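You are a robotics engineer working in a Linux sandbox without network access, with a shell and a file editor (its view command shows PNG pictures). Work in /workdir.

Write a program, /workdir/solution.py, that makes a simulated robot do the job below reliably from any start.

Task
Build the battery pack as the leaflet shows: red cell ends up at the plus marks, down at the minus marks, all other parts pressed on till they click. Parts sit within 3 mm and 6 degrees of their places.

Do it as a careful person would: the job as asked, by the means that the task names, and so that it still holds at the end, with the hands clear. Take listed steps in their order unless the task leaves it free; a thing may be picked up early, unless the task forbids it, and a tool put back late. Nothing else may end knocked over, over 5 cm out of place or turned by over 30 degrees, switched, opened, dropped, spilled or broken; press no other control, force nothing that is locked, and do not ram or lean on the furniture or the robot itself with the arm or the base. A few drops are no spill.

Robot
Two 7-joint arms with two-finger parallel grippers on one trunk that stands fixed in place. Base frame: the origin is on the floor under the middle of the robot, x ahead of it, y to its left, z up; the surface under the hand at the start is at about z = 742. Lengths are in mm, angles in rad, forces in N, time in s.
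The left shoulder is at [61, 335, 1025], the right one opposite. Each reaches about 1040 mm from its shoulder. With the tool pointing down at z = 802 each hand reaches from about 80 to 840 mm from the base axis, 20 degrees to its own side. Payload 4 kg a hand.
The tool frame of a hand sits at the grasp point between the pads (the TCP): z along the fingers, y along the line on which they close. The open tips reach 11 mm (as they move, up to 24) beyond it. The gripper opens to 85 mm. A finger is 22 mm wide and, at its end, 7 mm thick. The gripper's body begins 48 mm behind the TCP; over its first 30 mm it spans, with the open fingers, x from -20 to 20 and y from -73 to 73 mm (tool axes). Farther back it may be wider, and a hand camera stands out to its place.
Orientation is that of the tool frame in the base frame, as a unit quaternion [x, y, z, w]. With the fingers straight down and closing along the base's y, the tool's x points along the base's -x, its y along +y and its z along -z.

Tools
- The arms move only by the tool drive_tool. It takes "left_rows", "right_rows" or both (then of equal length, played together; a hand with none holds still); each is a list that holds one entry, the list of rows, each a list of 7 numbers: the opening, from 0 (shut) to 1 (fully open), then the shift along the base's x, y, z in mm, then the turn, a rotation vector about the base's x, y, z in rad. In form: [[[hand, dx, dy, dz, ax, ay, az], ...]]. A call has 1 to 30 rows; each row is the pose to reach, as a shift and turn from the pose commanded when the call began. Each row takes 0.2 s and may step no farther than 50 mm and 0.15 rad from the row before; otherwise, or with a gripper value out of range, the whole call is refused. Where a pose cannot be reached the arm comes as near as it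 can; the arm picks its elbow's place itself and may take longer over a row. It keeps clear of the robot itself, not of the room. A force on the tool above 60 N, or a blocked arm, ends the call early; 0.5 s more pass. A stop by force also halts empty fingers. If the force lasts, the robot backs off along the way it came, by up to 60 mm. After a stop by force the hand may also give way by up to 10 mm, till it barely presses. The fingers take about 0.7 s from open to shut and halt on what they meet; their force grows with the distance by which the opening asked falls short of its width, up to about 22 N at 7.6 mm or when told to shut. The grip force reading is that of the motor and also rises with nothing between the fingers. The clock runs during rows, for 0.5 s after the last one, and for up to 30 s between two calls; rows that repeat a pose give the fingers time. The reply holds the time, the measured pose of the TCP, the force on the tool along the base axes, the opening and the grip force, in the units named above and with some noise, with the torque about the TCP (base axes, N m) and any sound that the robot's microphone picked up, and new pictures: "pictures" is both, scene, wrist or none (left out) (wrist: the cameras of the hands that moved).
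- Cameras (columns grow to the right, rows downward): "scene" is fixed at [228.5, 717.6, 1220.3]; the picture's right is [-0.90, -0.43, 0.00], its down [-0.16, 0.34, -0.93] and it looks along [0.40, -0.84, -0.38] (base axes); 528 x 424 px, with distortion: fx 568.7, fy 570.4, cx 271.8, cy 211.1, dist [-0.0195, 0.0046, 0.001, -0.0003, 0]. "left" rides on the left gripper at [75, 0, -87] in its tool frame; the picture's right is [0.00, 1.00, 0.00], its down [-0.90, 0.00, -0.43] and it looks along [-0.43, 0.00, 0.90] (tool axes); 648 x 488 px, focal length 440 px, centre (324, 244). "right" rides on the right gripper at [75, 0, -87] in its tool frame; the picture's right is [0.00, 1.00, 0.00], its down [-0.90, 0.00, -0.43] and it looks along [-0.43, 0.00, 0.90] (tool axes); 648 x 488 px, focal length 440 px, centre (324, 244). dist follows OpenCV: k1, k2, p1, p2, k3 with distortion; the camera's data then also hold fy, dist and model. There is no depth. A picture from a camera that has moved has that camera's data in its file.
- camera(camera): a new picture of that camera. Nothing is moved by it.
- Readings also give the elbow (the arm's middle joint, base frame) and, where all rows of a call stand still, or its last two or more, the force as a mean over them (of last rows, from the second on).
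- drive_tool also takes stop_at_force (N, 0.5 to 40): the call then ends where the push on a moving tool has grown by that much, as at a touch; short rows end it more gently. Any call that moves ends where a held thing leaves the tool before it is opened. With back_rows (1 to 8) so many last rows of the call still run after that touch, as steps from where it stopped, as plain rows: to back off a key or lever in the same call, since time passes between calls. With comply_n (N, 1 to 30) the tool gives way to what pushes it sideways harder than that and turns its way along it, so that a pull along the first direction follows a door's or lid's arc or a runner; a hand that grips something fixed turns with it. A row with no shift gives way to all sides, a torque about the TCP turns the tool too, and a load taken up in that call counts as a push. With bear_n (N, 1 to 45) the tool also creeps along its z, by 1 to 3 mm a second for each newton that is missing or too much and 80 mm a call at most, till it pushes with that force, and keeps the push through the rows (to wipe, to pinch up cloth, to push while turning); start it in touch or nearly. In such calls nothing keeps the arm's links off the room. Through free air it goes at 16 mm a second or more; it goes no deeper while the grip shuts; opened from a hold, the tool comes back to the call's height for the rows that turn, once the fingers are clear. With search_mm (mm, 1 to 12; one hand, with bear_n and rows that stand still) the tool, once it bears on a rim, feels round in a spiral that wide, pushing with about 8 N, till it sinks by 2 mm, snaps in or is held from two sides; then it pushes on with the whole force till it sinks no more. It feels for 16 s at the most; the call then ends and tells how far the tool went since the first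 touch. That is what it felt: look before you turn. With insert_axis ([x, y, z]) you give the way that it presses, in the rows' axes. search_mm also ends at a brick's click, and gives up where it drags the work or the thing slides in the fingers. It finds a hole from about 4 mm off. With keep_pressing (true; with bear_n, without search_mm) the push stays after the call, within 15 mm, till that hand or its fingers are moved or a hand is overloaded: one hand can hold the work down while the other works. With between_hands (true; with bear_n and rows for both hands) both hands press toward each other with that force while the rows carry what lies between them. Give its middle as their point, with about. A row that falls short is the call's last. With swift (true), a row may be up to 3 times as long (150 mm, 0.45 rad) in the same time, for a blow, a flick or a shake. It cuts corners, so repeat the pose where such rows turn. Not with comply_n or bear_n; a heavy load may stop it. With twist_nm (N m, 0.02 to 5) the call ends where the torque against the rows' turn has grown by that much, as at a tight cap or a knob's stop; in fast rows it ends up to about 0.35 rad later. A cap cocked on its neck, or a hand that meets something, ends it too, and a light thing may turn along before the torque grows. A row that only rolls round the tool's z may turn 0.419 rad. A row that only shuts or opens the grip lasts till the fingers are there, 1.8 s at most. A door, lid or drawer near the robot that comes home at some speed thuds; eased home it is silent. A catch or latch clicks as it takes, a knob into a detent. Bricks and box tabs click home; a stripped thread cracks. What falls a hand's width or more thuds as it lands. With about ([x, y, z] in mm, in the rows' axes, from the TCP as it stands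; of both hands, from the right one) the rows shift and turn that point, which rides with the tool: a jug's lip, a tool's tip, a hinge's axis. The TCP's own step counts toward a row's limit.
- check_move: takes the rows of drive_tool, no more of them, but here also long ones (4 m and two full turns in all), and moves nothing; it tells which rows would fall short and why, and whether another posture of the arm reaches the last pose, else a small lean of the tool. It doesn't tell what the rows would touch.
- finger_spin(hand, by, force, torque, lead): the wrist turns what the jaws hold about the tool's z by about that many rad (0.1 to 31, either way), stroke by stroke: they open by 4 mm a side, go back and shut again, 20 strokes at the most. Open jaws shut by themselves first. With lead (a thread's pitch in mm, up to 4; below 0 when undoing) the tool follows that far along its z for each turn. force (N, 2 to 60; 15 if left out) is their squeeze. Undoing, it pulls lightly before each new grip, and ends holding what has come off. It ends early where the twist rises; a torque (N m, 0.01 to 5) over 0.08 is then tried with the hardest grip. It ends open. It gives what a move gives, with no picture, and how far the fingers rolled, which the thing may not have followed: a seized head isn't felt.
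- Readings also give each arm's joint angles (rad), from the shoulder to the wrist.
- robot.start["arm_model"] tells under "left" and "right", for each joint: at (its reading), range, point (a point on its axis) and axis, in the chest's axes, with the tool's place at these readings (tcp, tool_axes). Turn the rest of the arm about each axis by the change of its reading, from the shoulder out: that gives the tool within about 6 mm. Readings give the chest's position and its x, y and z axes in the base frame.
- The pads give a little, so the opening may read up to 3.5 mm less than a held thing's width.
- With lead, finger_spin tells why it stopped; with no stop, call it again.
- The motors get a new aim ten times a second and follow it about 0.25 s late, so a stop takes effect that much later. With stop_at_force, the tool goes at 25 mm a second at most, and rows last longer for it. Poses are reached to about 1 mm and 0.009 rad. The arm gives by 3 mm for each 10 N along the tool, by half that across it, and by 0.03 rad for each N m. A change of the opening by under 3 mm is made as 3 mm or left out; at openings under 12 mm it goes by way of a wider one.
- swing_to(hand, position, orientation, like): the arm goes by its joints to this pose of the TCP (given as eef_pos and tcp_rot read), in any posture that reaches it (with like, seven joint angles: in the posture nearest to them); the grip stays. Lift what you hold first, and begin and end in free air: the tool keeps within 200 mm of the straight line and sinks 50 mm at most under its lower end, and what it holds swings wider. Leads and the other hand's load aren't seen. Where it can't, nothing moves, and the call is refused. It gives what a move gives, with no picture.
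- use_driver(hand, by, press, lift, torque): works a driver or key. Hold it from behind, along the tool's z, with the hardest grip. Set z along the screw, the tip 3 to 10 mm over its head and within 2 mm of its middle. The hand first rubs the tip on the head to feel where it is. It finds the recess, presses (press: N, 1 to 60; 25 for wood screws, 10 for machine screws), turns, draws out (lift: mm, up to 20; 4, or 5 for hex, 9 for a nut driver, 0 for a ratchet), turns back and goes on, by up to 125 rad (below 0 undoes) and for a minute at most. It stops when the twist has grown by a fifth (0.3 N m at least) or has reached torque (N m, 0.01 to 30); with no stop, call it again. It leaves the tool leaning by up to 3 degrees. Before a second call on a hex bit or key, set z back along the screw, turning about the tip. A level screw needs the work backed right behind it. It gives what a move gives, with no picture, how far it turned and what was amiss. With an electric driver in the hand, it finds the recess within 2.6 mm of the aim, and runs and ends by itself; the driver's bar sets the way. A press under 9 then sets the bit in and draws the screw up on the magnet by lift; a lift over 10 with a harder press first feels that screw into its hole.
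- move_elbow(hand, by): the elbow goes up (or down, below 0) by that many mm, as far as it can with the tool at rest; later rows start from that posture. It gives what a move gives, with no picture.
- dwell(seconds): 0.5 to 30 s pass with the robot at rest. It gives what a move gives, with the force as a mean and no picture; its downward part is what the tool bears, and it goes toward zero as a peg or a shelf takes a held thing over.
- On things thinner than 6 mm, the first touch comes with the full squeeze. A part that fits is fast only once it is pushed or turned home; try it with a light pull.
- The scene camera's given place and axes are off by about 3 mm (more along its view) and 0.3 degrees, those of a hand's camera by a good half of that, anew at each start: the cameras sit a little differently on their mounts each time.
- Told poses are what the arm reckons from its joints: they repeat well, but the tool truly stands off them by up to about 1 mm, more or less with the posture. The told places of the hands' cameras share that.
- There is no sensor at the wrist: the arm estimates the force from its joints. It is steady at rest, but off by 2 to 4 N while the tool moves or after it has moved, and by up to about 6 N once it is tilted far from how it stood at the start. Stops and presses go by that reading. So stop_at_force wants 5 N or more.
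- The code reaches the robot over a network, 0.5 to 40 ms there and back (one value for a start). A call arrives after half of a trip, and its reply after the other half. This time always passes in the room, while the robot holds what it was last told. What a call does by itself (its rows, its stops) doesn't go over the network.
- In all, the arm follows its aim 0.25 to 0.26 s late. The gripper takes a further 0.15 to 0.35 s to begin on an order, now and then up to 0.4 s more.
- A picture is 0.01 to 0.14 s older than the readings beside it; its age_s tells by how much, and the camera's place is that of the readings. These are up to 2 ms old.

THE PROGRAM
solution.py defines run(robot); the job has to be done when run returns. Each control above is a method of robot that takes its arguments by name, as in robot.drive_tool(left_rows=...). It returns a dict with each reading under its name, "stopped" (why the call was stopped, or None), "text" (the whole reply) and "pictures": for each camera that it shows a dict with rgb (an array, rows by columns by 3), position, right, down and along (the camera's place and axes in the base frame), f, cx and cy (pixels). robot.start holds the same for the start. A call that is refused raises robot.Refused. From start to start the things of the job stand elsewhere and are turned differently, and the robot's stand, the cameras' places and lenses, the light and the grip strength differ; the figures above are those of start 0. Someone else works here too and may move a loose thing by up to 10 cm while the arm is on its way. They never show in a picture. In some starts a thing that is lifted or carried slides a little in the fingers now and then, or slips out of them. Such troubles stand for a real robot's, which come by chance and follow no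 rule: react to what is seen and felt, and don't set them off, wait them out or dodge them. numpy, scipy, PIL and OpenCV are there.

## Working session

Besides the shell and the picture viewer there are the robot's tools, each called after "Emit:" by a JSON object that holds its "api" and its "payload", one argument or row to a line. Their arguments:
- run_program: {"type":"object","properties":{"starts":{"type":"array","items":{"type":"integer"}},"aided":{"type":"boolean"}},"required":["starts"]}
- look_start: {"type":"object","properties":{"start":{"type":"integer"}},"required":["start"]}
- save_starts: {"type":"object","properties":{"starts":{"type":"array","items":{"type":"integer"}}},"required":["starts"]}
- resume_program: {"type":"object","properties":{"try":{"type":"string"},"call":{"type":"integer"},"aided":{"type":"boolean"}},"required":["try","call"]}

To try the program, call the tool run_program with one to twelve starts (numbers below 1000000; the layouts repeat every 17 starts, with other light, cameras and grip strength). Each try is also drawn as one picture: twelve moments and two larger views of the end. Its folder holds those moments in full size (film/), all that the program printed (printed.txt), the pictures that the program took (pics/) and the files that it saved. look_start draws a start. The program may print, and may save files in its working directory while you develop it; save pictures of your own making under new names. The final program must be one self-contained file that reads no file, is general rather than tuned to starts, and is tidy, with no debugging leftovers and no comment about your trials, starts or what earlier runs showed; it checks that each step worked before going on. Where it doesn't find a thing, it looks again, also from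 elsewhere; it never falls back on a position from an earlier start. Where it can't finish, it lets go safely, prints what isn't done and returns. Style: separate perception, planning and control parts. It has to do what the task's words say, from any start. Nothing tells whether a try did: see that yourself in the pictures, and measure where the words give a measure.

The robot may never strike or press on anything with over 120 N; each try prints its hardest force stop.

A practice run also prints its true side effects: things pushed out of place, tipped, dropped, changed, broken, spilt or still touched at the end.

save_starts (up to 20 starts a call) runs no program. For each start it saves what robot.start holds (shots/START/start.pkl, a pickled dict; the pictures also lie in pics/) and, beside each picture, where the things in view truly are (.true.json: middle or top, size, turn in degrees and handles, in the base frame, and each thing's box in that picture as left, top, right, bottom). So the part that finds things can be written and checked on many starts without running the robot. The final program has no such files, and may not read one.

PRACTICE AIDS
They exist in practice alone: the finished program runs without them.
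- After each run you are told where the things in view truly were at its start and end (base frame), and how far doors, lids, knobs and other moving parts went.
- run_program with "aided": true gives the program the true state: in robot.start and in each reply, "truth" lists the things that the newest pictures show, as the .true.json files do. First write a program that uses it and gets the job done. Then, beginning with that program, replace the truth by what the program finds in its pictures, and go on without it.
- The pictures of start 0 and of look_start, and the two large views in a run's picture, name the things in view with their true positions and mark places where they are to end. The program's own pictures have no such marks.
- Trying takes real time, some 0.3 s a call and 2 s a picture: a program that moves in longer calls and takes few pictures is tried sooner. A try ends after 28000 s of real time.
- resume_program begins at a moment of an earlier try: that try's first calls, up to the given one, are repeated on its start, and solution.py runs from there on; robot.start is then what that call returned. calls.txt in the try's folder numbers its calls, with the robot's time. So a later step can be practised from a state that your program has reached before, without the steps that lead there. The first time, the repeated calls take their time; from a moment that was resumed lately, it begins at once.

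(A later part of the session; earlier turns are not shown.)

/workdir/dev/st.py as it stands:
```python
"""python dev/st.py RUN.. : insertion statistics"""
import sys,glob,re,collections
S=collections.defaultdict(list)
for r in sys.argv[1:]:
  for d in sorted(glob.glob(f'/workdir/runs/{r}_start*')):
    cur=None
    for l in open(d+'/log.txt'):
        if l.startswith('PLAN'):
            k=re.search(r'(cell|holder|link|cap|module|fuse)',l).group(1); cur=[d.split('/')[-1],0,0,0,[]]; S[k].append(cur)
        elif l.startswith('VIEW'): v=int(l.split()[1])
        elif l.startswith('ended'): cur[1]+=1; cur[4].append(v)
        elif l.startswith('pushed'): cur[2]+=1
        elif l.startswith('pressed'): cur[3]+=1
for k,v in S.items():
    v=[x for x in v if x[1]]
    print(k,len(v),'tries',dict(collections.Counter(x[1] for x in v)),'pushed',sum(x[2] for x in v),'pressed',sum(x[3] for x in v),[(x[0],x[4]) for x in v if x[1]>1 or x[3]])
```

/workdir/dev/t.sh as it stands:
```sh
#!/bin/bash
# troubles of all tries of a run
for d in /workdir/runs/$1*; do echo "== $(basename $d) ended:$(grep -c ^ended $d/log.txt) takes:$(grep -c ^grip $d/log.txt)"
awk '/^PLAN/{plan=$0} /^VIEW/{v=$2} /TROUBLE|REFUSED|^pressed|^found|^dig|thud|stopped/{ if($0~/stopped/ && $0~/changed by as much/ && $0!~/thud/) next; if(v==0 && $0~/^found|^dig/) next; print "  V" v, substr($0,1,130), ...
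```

Emit:
{"api": "run_program", "payload": {
  "starts": [31,32,137,149,216,167,178,189,108],
  "aided": true
}}

```text
start 31: the program ran to its end; ended at 694 s after 312 calls; force stops 0; side effects: none; picture: runs/041_start31/film.png
truly, at the start (base frame, mm): battery pack base middle [643.0, -173.0, 783.0], turned 88.0 degrees; teal battery cell middle [562.0, 52.0, 777.0], turned 67.0 degrees; teal battery cell middle [591.0, 135.0, 781.0], turned -88.0 degrees; teal battery cell middle [631.0, 137.0, 781.0], turned -88.0 degrees; teal battery cell middle [774.0, 14.0, 777.0], turned -53.0 degrees; teal battery cell middle [569.0, 183.0, 781.0], turned -88.0 degrees; teal battery cell middle [609.0, 184.0, 781.0], turned -88.0 degrees; teal battery cell middle [638.0, 84.0, 777.0], turned 115.0 degrees; upper cell holder middle [720.0, -88.0, 751.0], turned -92.0 degrees; blue cell link middle [748.0, -438.0, 753.0], turned -42.0 degrees; blue cell link middle [731.0, -368.0, 753.0], turned -4.0 degrees; blue cell link middle [463.0, -280.0, 751.0], turned 20.0 degrees; red terminal cap middle [687.0, -423.0, 756.0], turned 23.0 degrees; green protection module middle [451.0, -81.0, 750.0], turned 41.0 degrees; orange blade fuse middle [563.0, -199.0, 747.0], turned -153.0 degrees; cell rack middle [610.0, 160.0, 752.0], turned 2.0 degrees
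truly, at the end (base frame, mm): battery pack base middle [644.0, -173.0, 783.0], turned 88.0 degrees; teal battery cell middle [641.0, -253.0, 782.0], turned -17.0 degrees; teal battery cell middle [644.0, -149.0, 782.0], turned -149.0 degrees; teal battery cell middle [642.0, -227.0, 782.0], turned -66.0 degrees; teal battery cell middle [646.0, -96.0, 782.0], turned -31.0 degrees; teal battery cell middle [644.0, -175.0, 782.0], turned -45.0 degrees; teal battery cell middle [646.0, -123.0, 782.0], turned -53.0 degrees; teal battery cell middle [643.0, -201.0, 782.0], turned 106.0 degrees; upper cell holder middle [643.0, -174.0, 818.0], turned 88.0 degrees; blue cell link middle [646.0, -109.0, 829.0], turned -92.0 degrees; blue cell link middle [644.0, -161.0, 829.0], turned 88.0 degrees; blue cell link middle [642.0, -213.0, 829.0], turned 88.0 degrees; red terminal cap middle [641.0, -252.0, 832.0], turned 100.0 degrees; green protection module middle [649.0, -16.0, 763.0], turned 88.0 degrees; orange blade fuse middle [638.0, -324.0, 766.0], turned 88.0 degrees
The battery pack is built.

start 32: the program ran to its end; ended at 568 s after 255 calls; force stops 0; side effects: none; picture: runs/041_start32/film.png
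truly, at the start (base frame, mm): battery pack base middle [546.0, -205.0, 783.0], turned -87.0 degrees; teal battery cell middle [326.0, -40.0, 775.0], turned -104.0 degrees; teal battery cell middle [603.0, 50.0, 781.0], turned -91.0 degrees; teal battery cell middle [643.0, 50.0, 781.0], turned -91.0 degrees; teal battery cell middle [683.0, 49.0, 781.0], turned -91.0 degrees; teal battery cell middle [583.0, 98.0, 781.0], turned -91.0 degrees; teal battery cell middle [623.0, 98.0, 781.0], turned -91.0 degrees; teal battery cell middle [635.0, 207.0, 777.0], turned -78.0 degrees; upper cell holder middle [432.0, -115.0, 750.0], turned 72.0 degrees; blue cell link middle [519.0, -543.0, 753.0], turned -44.0 degrees; blue cell link middle [545.0, -454.0, 753.0], turned 146.0 degrees; blue cell link middle [409.0, -469.0, 751.0], turned 57.0 degrees; red terminal cap middle [658.0, -486.0, 756.0], turned -118.0 degrees; green protection module middle [668.0, -135.0, 752.0], turned 82.0 degrees; orange blade fuse middle [789.0, -358.0, 747.0], turned -123.0 degrees; cell rack middle [623.0, 74.0, 752.0], turned -1.0 degrees
truly, at the end (base frame, mm): battery pack base middle [547.0, -205.0, 783.0], turned -87.0 degrees; teal battery cell middle [543.0, -126.0, 782.0], turned 177.0 degrees; teal battery cell middle [546.0, -179.0, 782.0], turned -136.0 degrees; teal battery cell middle [547.0, -204.0, 782.0], turned -97.0 degrees; teal battery cell middle [548.0, -230.0, 782.0], turned -162.0 degrees; teal battery cell middle [545.0, -153.0, 782.0], turned -140.0 degrees; teal battery cell middle [549.0, -256.0, 782.0], turned -169.0 degrees; teal battery cell middle [550.0, -281.0, 782.0], turned 156.0 degrees; upper cell holder middle [547.0, -204.0, 818.0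], turned -87.0 degrees; blue cell link middle [550.0, -269.0, 829.0], turned 93.0 degrees; blue cell link middle [547.0, -217.0, 829.0], turned 93.0 degrees; blue cell link middle [545.0, -165.0, 829.0], turned 93.0 degrees; red terminal cap middle [543.0, -126.0, 832.0], turned -115.0 degrees; green protection module middle [554.0, -362.0, 763.0], turned -87.0 degrees; orange blade fuse middle [540.0, -54.0, 766.0], turned 92.0 degrees
The battery pack is built.

start 137: the program ran to its end; ended at 676 s after 330 calls; force stops 0; side effects: none; picture: runs/041_start137/film.png
truly, at the start (base frame, mm): battery pack base middle [568.0, -72.0, 783.0], turned -90.0 degrees; teal battery cell middle [497.0, 135.0, 777.0], turned 168.0 degrees; teal battery cell middle [553.0, 167.0, 781.0], turned -90.0 degrees; teal battery cell middle [593.0, 167.0, 781.0], turned -90.0 degrees; teal battery cell middle [640.0, 115.0, 777.0], turned 52.0 degrees; teal battery cell middle [533.0, 215.0, 781.0], turned -90.0 degrees; teal battery cell middle [573.0, 215.0, 781.0], turned -90.0 degrees; teal battery cell middle [773.0, 255.0, 777.0], turned 160.0 degrees; upper cell holder middle [434.0, -77.0, 749.0], turned -86.0 degrees; blue cell link middle [552.0, -294.0, 753.0], turned -115.0 degrees; blue cell link middle [751.0, -302.0, 753.0], turned 168.0 degrees; blue cell link middle [406.0, -258.0, 751.0], turned 19.0 degrees; red terminal cap middle [651.0, -341.0, 756.0], turned 25.0 degrees; green protection module middle [659.0, -96.0, 752.0], turned -107.0 degrees; orange blade fuse middle [425.0, -311.0, 745.0], turned -27.0 degrees; fuse stand middle [673.0, -227.0, 750.0], turned 0.0 degrees
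truly, at the end (base frame, mm): battery pack base middle [569.0, -72.0, 783.0], turned -90.0 degrees; teal battery cell middle [569.0, -44.0, 782.0], turned 153.0 degrees; teal battery cell middle [568.0, -96.0, 782.0], turned -149.0 degrees; teal battery cell middle [568.0, -18.0, 782.0], turned -114.0 degrees; teal battery cell middle [569.0, 8.0, 782.0], turned 96.0 degrees; teal battery cell middle [569.0, -122.0, 782.0], turned -116.0 degrees; teal battery cell middle [569.0, -70.0, 782.0], turned -141.0 degrees; teal battery cell middle [569.0, -149.0, 782.0], turned 100.0 degrees; upper cell holder middle [569.0, -71.0, 818.0], turned -90.0 degrees; blue cell link middle [569.0, -32.0, 829.0], turned -90.0 degrees; blue cell link middle [569.0, -136.0, 829.0], turned 90.0 degrees; blue cell link middle [569.0, -84.0, 829.0], turned 90.0 degrees; red terminal cap middle [569.0, 7.0, 832.0], turned 61.0 degrees; green protection module middle [569.0, -229.0, 763.0], turned -90.0 degrees; orange blade fuse middle [569.0, 80.0, 766.0], turned 90.0 degrees
The battery pack is built.

start 149: the program ran to its end; ended at 707 s after 335 calls; force stops 0; side effects: none; picture: runs/041_start149/film.png
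truly, at the start (base frame, mm): battery pack base middle [492.0, -171.0, 783.0], turned -130.0 degrees; teal battery cell middle [611.0, 70.0, 777.0], turned 97.0 degrees; teal battery cell middle [677.0, -23.0, 777.0], turned -7.0 degrees; teal battery cell middle [693.0, 167.0, 781.0], turned -90.0 degrees; teal battery cell middle [805.0, 151.0, 777.0], turned 118.0 degrees; teal battery cell middle [633.0, 215.0, 781.0], turned -90.0 degrees; teal battery cell middle [673.0, 215.0, 781.0], turned -90.0 degrees; teal battery cell middle [815.0, 227.0, 777.0], turned 53.0 degrees; upper cell holder middle [803.0, -2.0, 751.0], turned 82.0 degrees; blue cell link middle [445.0, -360.0, 751.0], turned -175.0 degrees; blue cell link middle [928.0, -328.0, 753.0], turned 68.0 degrees; blue cell link middle [722.0, -62.0, 753.0], turned -74.0 degrees; red terminal cap middle [771.0, -391.0, 756.0], turned 167.0 degrees; green protection module middle [695.0, -408.0, 752.0], turned 24.0 degrees; orange blade fuse middle [750.0, -322.0, 747.0], turned 35.0 degrees; cell rack middle [673.0, 191.0, 752.0], turned 0.0 degrees
truly, at the end (base frame, mm): battery pack base middle [493.0, -172.0, 783.0], turned -130.0 degrees; teal battery cell middle [544.0, -111.0, 782.0], turned 101.0 degrees; teal battery cell middle [510.0, -151.0, 781.0], turned -11.0 degrees; teal battery cell middle [460.0, -211.0, 781.0], turned 180.0 degrees; teal battery cell middle [443.0, -230.0, 781.0], turned 5.0 degrees; teal battery cell middle [494.0, -170.0, 781.0], turned -121.0 degrees; teal battery cell middle [527.0, -131.0, 781.0], turned -79.0 degrees; teal battery cell middle [477.0, -190.0, 781.0], turned -64.0 degrees; upper cell holder middle [493.0, -171.0, 817.0], turned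 -130.0 degrees; blue cell link middle [518.0, -141.0, 828.0], turned -130.0 degrees; blue cell link middle [451.0, -221.0, 827.0], turned 50.0 degrees; blue cell link middle [485.0, -181.0, 828.0], turned -130.0 degrees; red terminal cap middle [544.0, -112.0, 831.0], turned 127.0 degrees; green protection module middle [391.0, -291.0, 761.0], turned -130.0 degrees; orange blade fuse middle [590.0, -56.0, 766.0], turned 49.0 degrees
The battery pack is built.

start 216: the program ran to its end; ended at 938 s after 408 calls; force stops 0; side effects: none; picture: runs/041_start216/film.png
truly, at the start (base frame, mm): battery pack base middle [583.0, -56.0, 783.0], turned -95.0 degrees; teal battery cell middle [499.0, 90.0, 777.0], turned -45.0 degrees; teal battery cell middle [477.0, 191.0, 752.0], turned 91.0 degrees; teal battery cell middle [626.0, 172.0, 781.0], turned -88.0 degrees; teal battery cell middle [654.0, 109.0, 753.0], turned -9.0 degrees; teal battery cell middle [564.0, 218.0, 781.0], turned -88.0 degrees; teal battery cell middle [604.0, 219.0, 781.0], turned -88.0 degrees; teal battery cell middle [667.0, 237.0, 781.0], turned -3.0 degrees; upper cell holder middle [687.0, -32.0, 751.0], turned -86.0 degrees; blue cell link middle [484.0, 17.0, 753.0], turned 48.0 degrees; blue cell link middle [380.0, -31.0, 751.0], turned -113.0 degrees; blue cell link middle [559.0, -365.0, 753.0], turned 129.0 degrees; red terminal cap middle [500.0, -298.0, 756.0], turned -136.0 degrees; green protection module middle [721.0, -294.0, 752.0], turned 5.0 degrees; orange blade fuse middle [368.0, -123.0, 745.0], turned -174.0 degrees; cell rack middle [605.0, 195.0, 752.0], turned 2.0 degrees
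truly, at the end (base frame, mm): battery pack base middle [583.0, -55.0, 783.0], turned -95.0 degrees; upper cell holder middle [583.0, -54.0, 818.0], turned -95.0 degrees; blue cell link middle [582.0, -67.0, 829.0], turned 85.0 degrees; blue cell link middle [587.0, -15.0, 829.0], turned -95.0 degrees; blue cell link middle [577.0, -118.0, 829.0], turned 84.0 degrees; red terminal cap middle [591.0, 24.0, 832.0], turned -114.0 degrees; green protection module middle [568.0, -211.0, 763.0], turned -95.0 degrees; orange blade fuse middle [597.0, 96.0, 766.0], turned 85.0 degrees
The battery pack is built.

start 167: the program ran to its end; ended at 642 s after 292 calls; force stops 0; side effects: none; picture: runs/041_start167/film.png
truly, at the start (base frame, mm): battery pack base middle [643.0, -173.0, 783.0], turned 88.0 degrees; teal battery cell middle [562.0, 52.0, 777.0], turned 67.0 degrees; teal battery cell middle [591.0, 135.0, 781.0], turned -88.0 degrees; teal battery cell middle [631.0, 137.0, 781.0], turned -88.0 degrees; teal battery cell middle [774.0, 14.0, 777.0], turned -53.0 degrees; teal battery cell middle [569.0, 183.0, 781.0], turned -88.0 degrees; teal battery cell middle [609.0, 184.0, 781.0], turned -88.0 degrees; teal battery cell middle [638.0, 84.0, 777.0], turned 115.0 degrees; upper cell holder middle [720.0, -88.0, 751.0], turned -92.0 degrees; blue cell link middle [748.0, -438.0, 753.0], turned -42.0 degrees; blue cell link middle [731.0, -368.0, 753.0], turned -4.0 degrees; blue cell link middle [463.0, -280.0, 751.0], turned 20.0 degrees; red terminal cap middle [687.0, -423.0, 756.0], turned 23.0 degrees; green protection module middle [451.0, -81.0, 750.0], turned 41.0 degrees; orange blade fuse middle [563.0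, -199.0, 747.0], turned -153.0 degrees; bus tap base middle [598.0, 549.0, 782.0], turned -90.0 degrees
truly, at the end (base frame, mm): battery pack base middle [643.0, -173.0, 783.0], turned 88.0 degrees; teal battery cell middle [641.0, -252.0, 782.0], turned -11.0 degrees; teal battery cell middle [644.0, -148.0, 782.0], turned -147.0 degrees; teal battery cell middle [641.0, -226.0, 782.0], turned -73.0 degrees; teal battery cell middle [646.0, -96.0, 782.0], turned -18.0 degrees; teal battery cell middle [643.0, -174.0, 782.0], turned -41.0 degrees; teal battery cell middle [645.0, -122.0, 782.0], turned -47.0 degrees; teal battery cell middle [643.0, -200.0, 782.0], turned 108.0 degrees; upper cell holder middle [643.0, -174.0, 818.0], turned 88.0 degrees; blue cell link middle [645.0, -109.0, 829.0], turned -92.0 degrees; blue cell link middle [644.0, -161.0, 829.0], turned 88.0 degrees; blue cell link middle [642.0, -213.0, 829.0], turned 88.0 degrees; red terminal cap middle [641.0, -252.0, 832.0], turned 97.0 degrees; green protection module middle [648.0, -16.0, 764.0], turned 88.0 degrees; orange blade fuse middle [638.0, -323.0, 767.0], turned 88.0 degrees; fuse stand middle [723.0, -278.0, 750.0], turned 0.0 degrees
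The battery pack is built.

start 178: the program ran to its end; ended at 640 s after 279 calls; force stops 0; side effects: none; picture: runs/041_start178/film.png
truly, at the start (base frame, mm): battery pack base middle [568.0, -172.0, 783.0], turned -90.0 degrees; teal battery cell middle [496.0, 7.0, 777.0], turned -129.0 degrees; teal battery cell middle [561.0, 64.0, 781.0], turned -92.0 degrees; teal battery cell middle [601.0, 63.0, 781.0], turned -92.0 degrees; teal battery cell middle [700.0, 47.0, 766.0], turned -125.0 degrees; teal battery cell middle [543.0, 113.0, 781.0], turned -92.0 degrees; teal battery cell middle [583.0, 111.0, 781.0], turned -92.0 degrees; teal battery cell middle [713.0, 105.0, 752.0], turned 85.0 degrees; upper cell holder middle [371.0, -83.0, 750.0], turned -4.0 degrees; blue cell link middle [682.0, -496.0, 753.0], turned 24.0 degrees; blue cell link middle [404.0, -212.0, 751.0], turned -168.0 degrees; blue cell link middle [521.0, -438.0, 753.0], turned 57.0 degrees; red terminal cap middle [411.0, -384.0, 754.0], turned -4.0 degrees; green protection module middle [637.0, -428.0, 752.0], turned 47.0 degrees; orange blade fuse middle [496.0, -359.0, 747.0], turned -50.0 degrees; cell rack middle [582.0, 87.0, 752.0], turned -2.0 degrees
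truly, at the end (base frame, mm): battery pack base middle [568.0, -172.0, 783.0], turned -90.0 degrees; teal battery cell middle [568.0, -92.0, 782.0], turned -64.0 degrees; teal battery cell middle [568.0, -145.0, 782.0], turned -102.0 degrees; teal battery cell middle [569.0, -171.0, 782.0], turned -108.0 degrees; teal battery cell middle [568.0, -249.0, 782.0], turned 123.0 degrees; teal battery cell middle [569.0, -118.0, 782.0], turned -156.0 degrees; teal battery cell middle [568.0, -223.0, 782.0], turned -119.0 degrees; teal battery cell middle [568.0, -197.0, 782.0], turned -56.0 degrees; upper cell holder middle [568.0, -171.0, 818.0], turned -90.0 degrees; blue cell link middle [568.0, -236.0, 829.0], turned 90.0 degrees; blue cell link middle [568.0, -184.0, 829.0], turned -90.0 degrees; blue cell link middle [568.0, -132.0, 829.0], turned 90.0 degrees; red terminal cap middle [568.0, -93.0, 832.0], turned 25.0 degrees; green protection module middle [568.0, -329.0, 763.0], turned -90.0 degrees; orange blade fuse middle [568.0, -20.0, 766.0], turned 90.0 degrees
The battery pack is built.

start 189: the program ran to its end; ended at 605 s after 274 calls; force stops 0; side effects: none; picture: runs/041_start189/film.png
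truly, at the start (base frame, mm): battery pack base middle [672.0, -180.0, 783.0], turned -90.0 degrees; teal battery cell middle [587.0, -87.0, 777.0], turned 118.0 degrees; teal battery cell middle [648.0, 78.0, 781.0], turned -88.0 degrees; teal battery cell middle [687.0, 79.0, 781.0], turned -88.0 degrees; teal battery cell middle [757.0, 35.0, 777.0], turned -149.0 degrees; teal battery cell middle [626.0, 125.0, 781.0], turned -88.0 degrees; teal battery cell middle [666.0, 126.0, 781.0], turned -88.0 degrees; teal battery cell middle [802.0, 103.0, 777.0], turned -14.0 degrees; upper cell holder middle [773.0, -130.0, 751.0], turned -81.0 degrees; blue cell link middle [449.0, -233.0, 751.0], turned 109.0 degrees; blue cell link middle [509.0, -109.0, 751.0], turned -17.0 degrees; blue cell link middle [590.0, -354.0, 753.0], turned 135.0 degrees; red terminal cap middle [595.0, -138.0, 756.0], turned -54.0 degrees; green protection module middle [698.0, -442.0, 752.0], turned 123.0 degrees; orange blade fuse middle [617.0, -443.0, 747.0], turned -55.0 degrees; fuse stand middle [773.0, -327.0, 750.0], turned 0.0 degrees
truly, at the end (base frame, mm): battery pack base middle [673.0, -181.0, 783.0], turned -90.0 degrees; teal battery cell middle [672.0, -102.0, 782.0], turned 55.0 degrees; teal battery cell middle [672.0, -153.0, 782.0], turned -148.0 degrees; teal battery cell middle [672.0, -128.0, 782.0], turned -37.0 degrees; teal battery cell middle [672.0, -180.0, 782.0], turned -173.0 degrees; upper cell holder middle [673.0, -180.0, 818.0], turned -90.0 degrees; blue cell link middle [672.0, -141.0, 829.0], turned 90.0 degrees; red terminal cap middle [672.0, -102.0, 832.0], turned -114.0 degrees; green protection module middle [673.0, -337.0, 763.0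], turned -90.0 degrees; orange blade fuse middle [672.0, -29.0, 766.0], turned 91.0 degrees
The battery pack is built.

start 108: the program ran to its end; ended at 529 s after 257 calls; force stops 0; side effects: none; picture: runs/041_start108/film.png
truly, at the start (base frame, mm): battery pack base middle [388.0, -23.0, 783.0], turned -113.0 degrees; teal battery cell middle [527.0, 184.0, 781.0], turned -88.0 degrees; teal battery cell middle [576.0, 111.0, 752.0], turned -177.0 degrees; teal battery cell middle [607.0, 186.0, 781.0], turned -88.0 degrees; teal battery cell middle [713.0, 87.0, 777.0], turned 75.0 degrees; teal battery cell middle [546.0, 232.0, 781.0], turned -88.0 degrees; teal battery cell middle [586.0, 233.0, 781.0], turned -88.0 degrees; teal battery cell middle [720.0, 202.0, 777.0], turned -87.0 degrees; upper cell holder middle [668.0, -21.0, 751.0], turned -90.0 degrees; blue cell link middle [417.0, -260.0, 751.0], turned 5.0 degrees; blue cell link middle [582.0, -48.0, 753.0], turned -29.0 degrees; blue cell link middle [781.0, -334.0, 753.0], turned -160.0 degrees; red terminal cap middle [617.0, -306.0, 756.0], turned 173.0 degrees; green protection module middle [558.0, -303.0, 752.0], turned 4.0 degrees; orange blade fuse middle [568.0, -201.0, 747.0], turned -137.0 degrees; fuse stand middle [673.0, -227.0, 750.0], turned 0.0 degrees
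truly, at the end (base frame, mm): battery pack base middle [389.0, -23.0, 783.0], turned -113.0 degrees; teal battery cell middle [420.0, 50.0, 782.0], turned -75.0 degrees; teal battery cell middle [359.0, -95.0, 781.0], turned -139.0 degrees; teal battery cell middle [409.0, 26.0, 781.0], turned -74.0 degrees; teal battery cell middle [379.0, -46.0, 781.0], turned 57.0 degrees; teal battery cell middle [389.0, -23.0, 781.0], turned -167.0 degrees; teal battery cell middle [369.0, -71.0, 781.0], turned -125.0 degrees; teal battery cell middle [400.0, 2.0, 781.0], turned -118.0 degrees; upper cell holder middle [389.0, -23.0, 817.0], turned -113.0 degrees; blue cell link middle [405.0, 13.0, 828.0], turned 67.0 degrees; blue cell link middle [384.0, -35.0, 828.0], turned 67.0 degrees; red terminal cap middle [420.0, 49.0, 831.0], turned -177.0 degrees; green protection module middle [329.0, -168.0, 761.0], turned -113.0 degrees; orange blade fuse middle [447.0, 116.0, 766.0], turned 67.0 degrees; cell rack middle [587.0, 209.0, 752.0], turned 2.0 degrees; white spacer bar middle [533.0, 336.0, 754.0], turned -93.0 degrees
The battery pack is built.
```

```bash
cd /workdir && dev/t.sh 041 | cut -c1-170 | head -80; python dev/st.py 041 033 | head -40
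```

```text
== 041_start108 ended:14 takes:15
== 041_start137 ended:16 takes:17
 V59 pressed [-2.2 -1.7 -22. ] [1.1 -1.2 2.9] clicks 6 
 V60 TROUBLE it does not go home <the fuse [420. -16. 745.] right seats 17.0 2
 V62 found fuse [594. 79. 751.] up [0.01 1. 0.02] 
 V65 dig fuse 11 [579. 79. 750.] 0.76 
 V65 found fuse [595. 79. 752.] up [-0.03 1. 0.05] 
== 041_start149 ended:14 takes:20
 V17 call 192.2 stopped (left hand): the held thing left the tool; the commanded pose is now the measured one ['heard: thud'] 
 V17 TROUBLE the cell slipped out of the hand <a cell with its red end down [692. 167. 781.] left seats 1.2 19
 V19 found cell [664. -35. 753.] up [-0. 1. -0.] 
== 041_start167 ended:14 takes:15
 V7 dig module 12 [451. -83. 760.] 0.54 
 V7 found module [451. -83. 750.] up [-0. -0. -1.] 
 V55 TROUBLE the arm has no free way <the module [451. -83. 750.] left table 38.5 88
 V55 TROUBLE the arm has no free way <the module [451. -83. 750.] left table 38.6 89
 V59 found module [480. 1. 765.] up [-0. 1. 0.] 
 V64 REFUSED [0.698 0.824 -0.021 1.445 -0.656 0.356 0.955] [1.14 1.29 0. 0.55 0.95 1.04 1.64] 
== 041_start178 ended:14 takes:16
== 041_start189 ended:14 takes:16
 V29 TROUBLE the fingers missed the holder <the holder [772. -130. 751.] left seats 20.9 1
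 V31 found holder [749. -67. 751.] up [0. -0. 1.] 
== 041_start216 ended:19 takes:23
 V5 call 88.7 stopped in row 6 (left hand): the held thing left the tool; the commanded pose is now the measured one [] 
 V5 TROUBLE the cell slipped out of the hand <a cell with its red end up [667. 236. 781.] left seats 0.0 6
 V7 found cell [659. 283. 751.] up [0. 1. -0.] 
 V8 REFUSED [1.358 0.963 0.007 1.564 1.424 1.007 -2.416] [0.64 0.25 0. 1.75 0.56 0.58 2.21] 
 V12 call 190.3 stopped (left hand): the held thing left the tool; the commanded pose is now the measured one [] 
 V12 TROUBLE the cell slipped out of the hand <a cell with its red end up [659. 283. 751.] left table 27.7 25
 V14 found cell [771. 281. 751.] up [-0. 1. 0.] 
 V33 TROUBLE a cell with its red end down would not go in <a cell with its red end down [626. 172. 781.] left seats 1.4 19
 V67 TROUBLE the module is not where it was <the module [723. -294. 746.] right table 18.2 65
 V71 call 734.3 stopped in row 2 (right hand): the held thing left the tool; the commanded pose is now the measured one ['hardest p 
 V71 TROUBLE the module slipped out of the hand <the module [420. -236. 750.] right seats 1.0 70
 V73 dig module 11 [569. -194. 771.] 0.9 
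 V73 found module [570. -187. 764.] up [0.67 0. -0.74] 
 V75 TROUBLE the arm has no free way <the module [344. 184. 755.] right seats 13.7 75
 V75 TROUBLE the arm has no free way <the module [344. 184. 755.] right seats 21.7 75
== 041_start31 ended:14 takes:18
 V50 call 461.9 stopped in row 3 (right hand): the held thing left the tool; the commanded pose is now the measured one [] 
 V50 TROUBLE the module slipped out of the hand <the module [451. -82. 750.] right seats 0.4 71
 V52 found module [649. -39. 763.] up [0.65 -0. -0.76] 
 V59 TROUBLE the arm has no free way <the fuse [564. -199. 747.] left seats 21.0 9
 V61 TROUBLE the arm has no free way <the fuse [444. -104. 745.] left seats 22.8 1
== 041_start32 ended:14 takes:15
cell 108 tries {1: 106, 5: 1, 2: 1} pushed 0 pressed 0 [('041_start216', [29, 30, 31, 32, 33]), ('033_start25', [13, 14])]
holder 15 tries {1: 15} pushed 13 pressed 0 []
link 45 tries {1: 45} pushed 38 pressed 0 []
cap 15 tries {1: 15} pushed 0 pressed 0 []
module 15 tries {1: 15} pushed 15 pressed 0 []
fuse 16 tries {1: 15, 2: 1} pushed 15 pressed 1 [('041_start137', [57, 58])]
```

```bash
cd /workdir && wc -l src/*
```

```text
   203 src/a_head.py
   113 src/b_shapes.py
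   340 src/c_vision.py
   357 src/d_scene.py
   171 src/e_arm.py
   270 src/f_plan.py
    72 src/g_rig.py
   424 src/h_build.py
  1950 total
```

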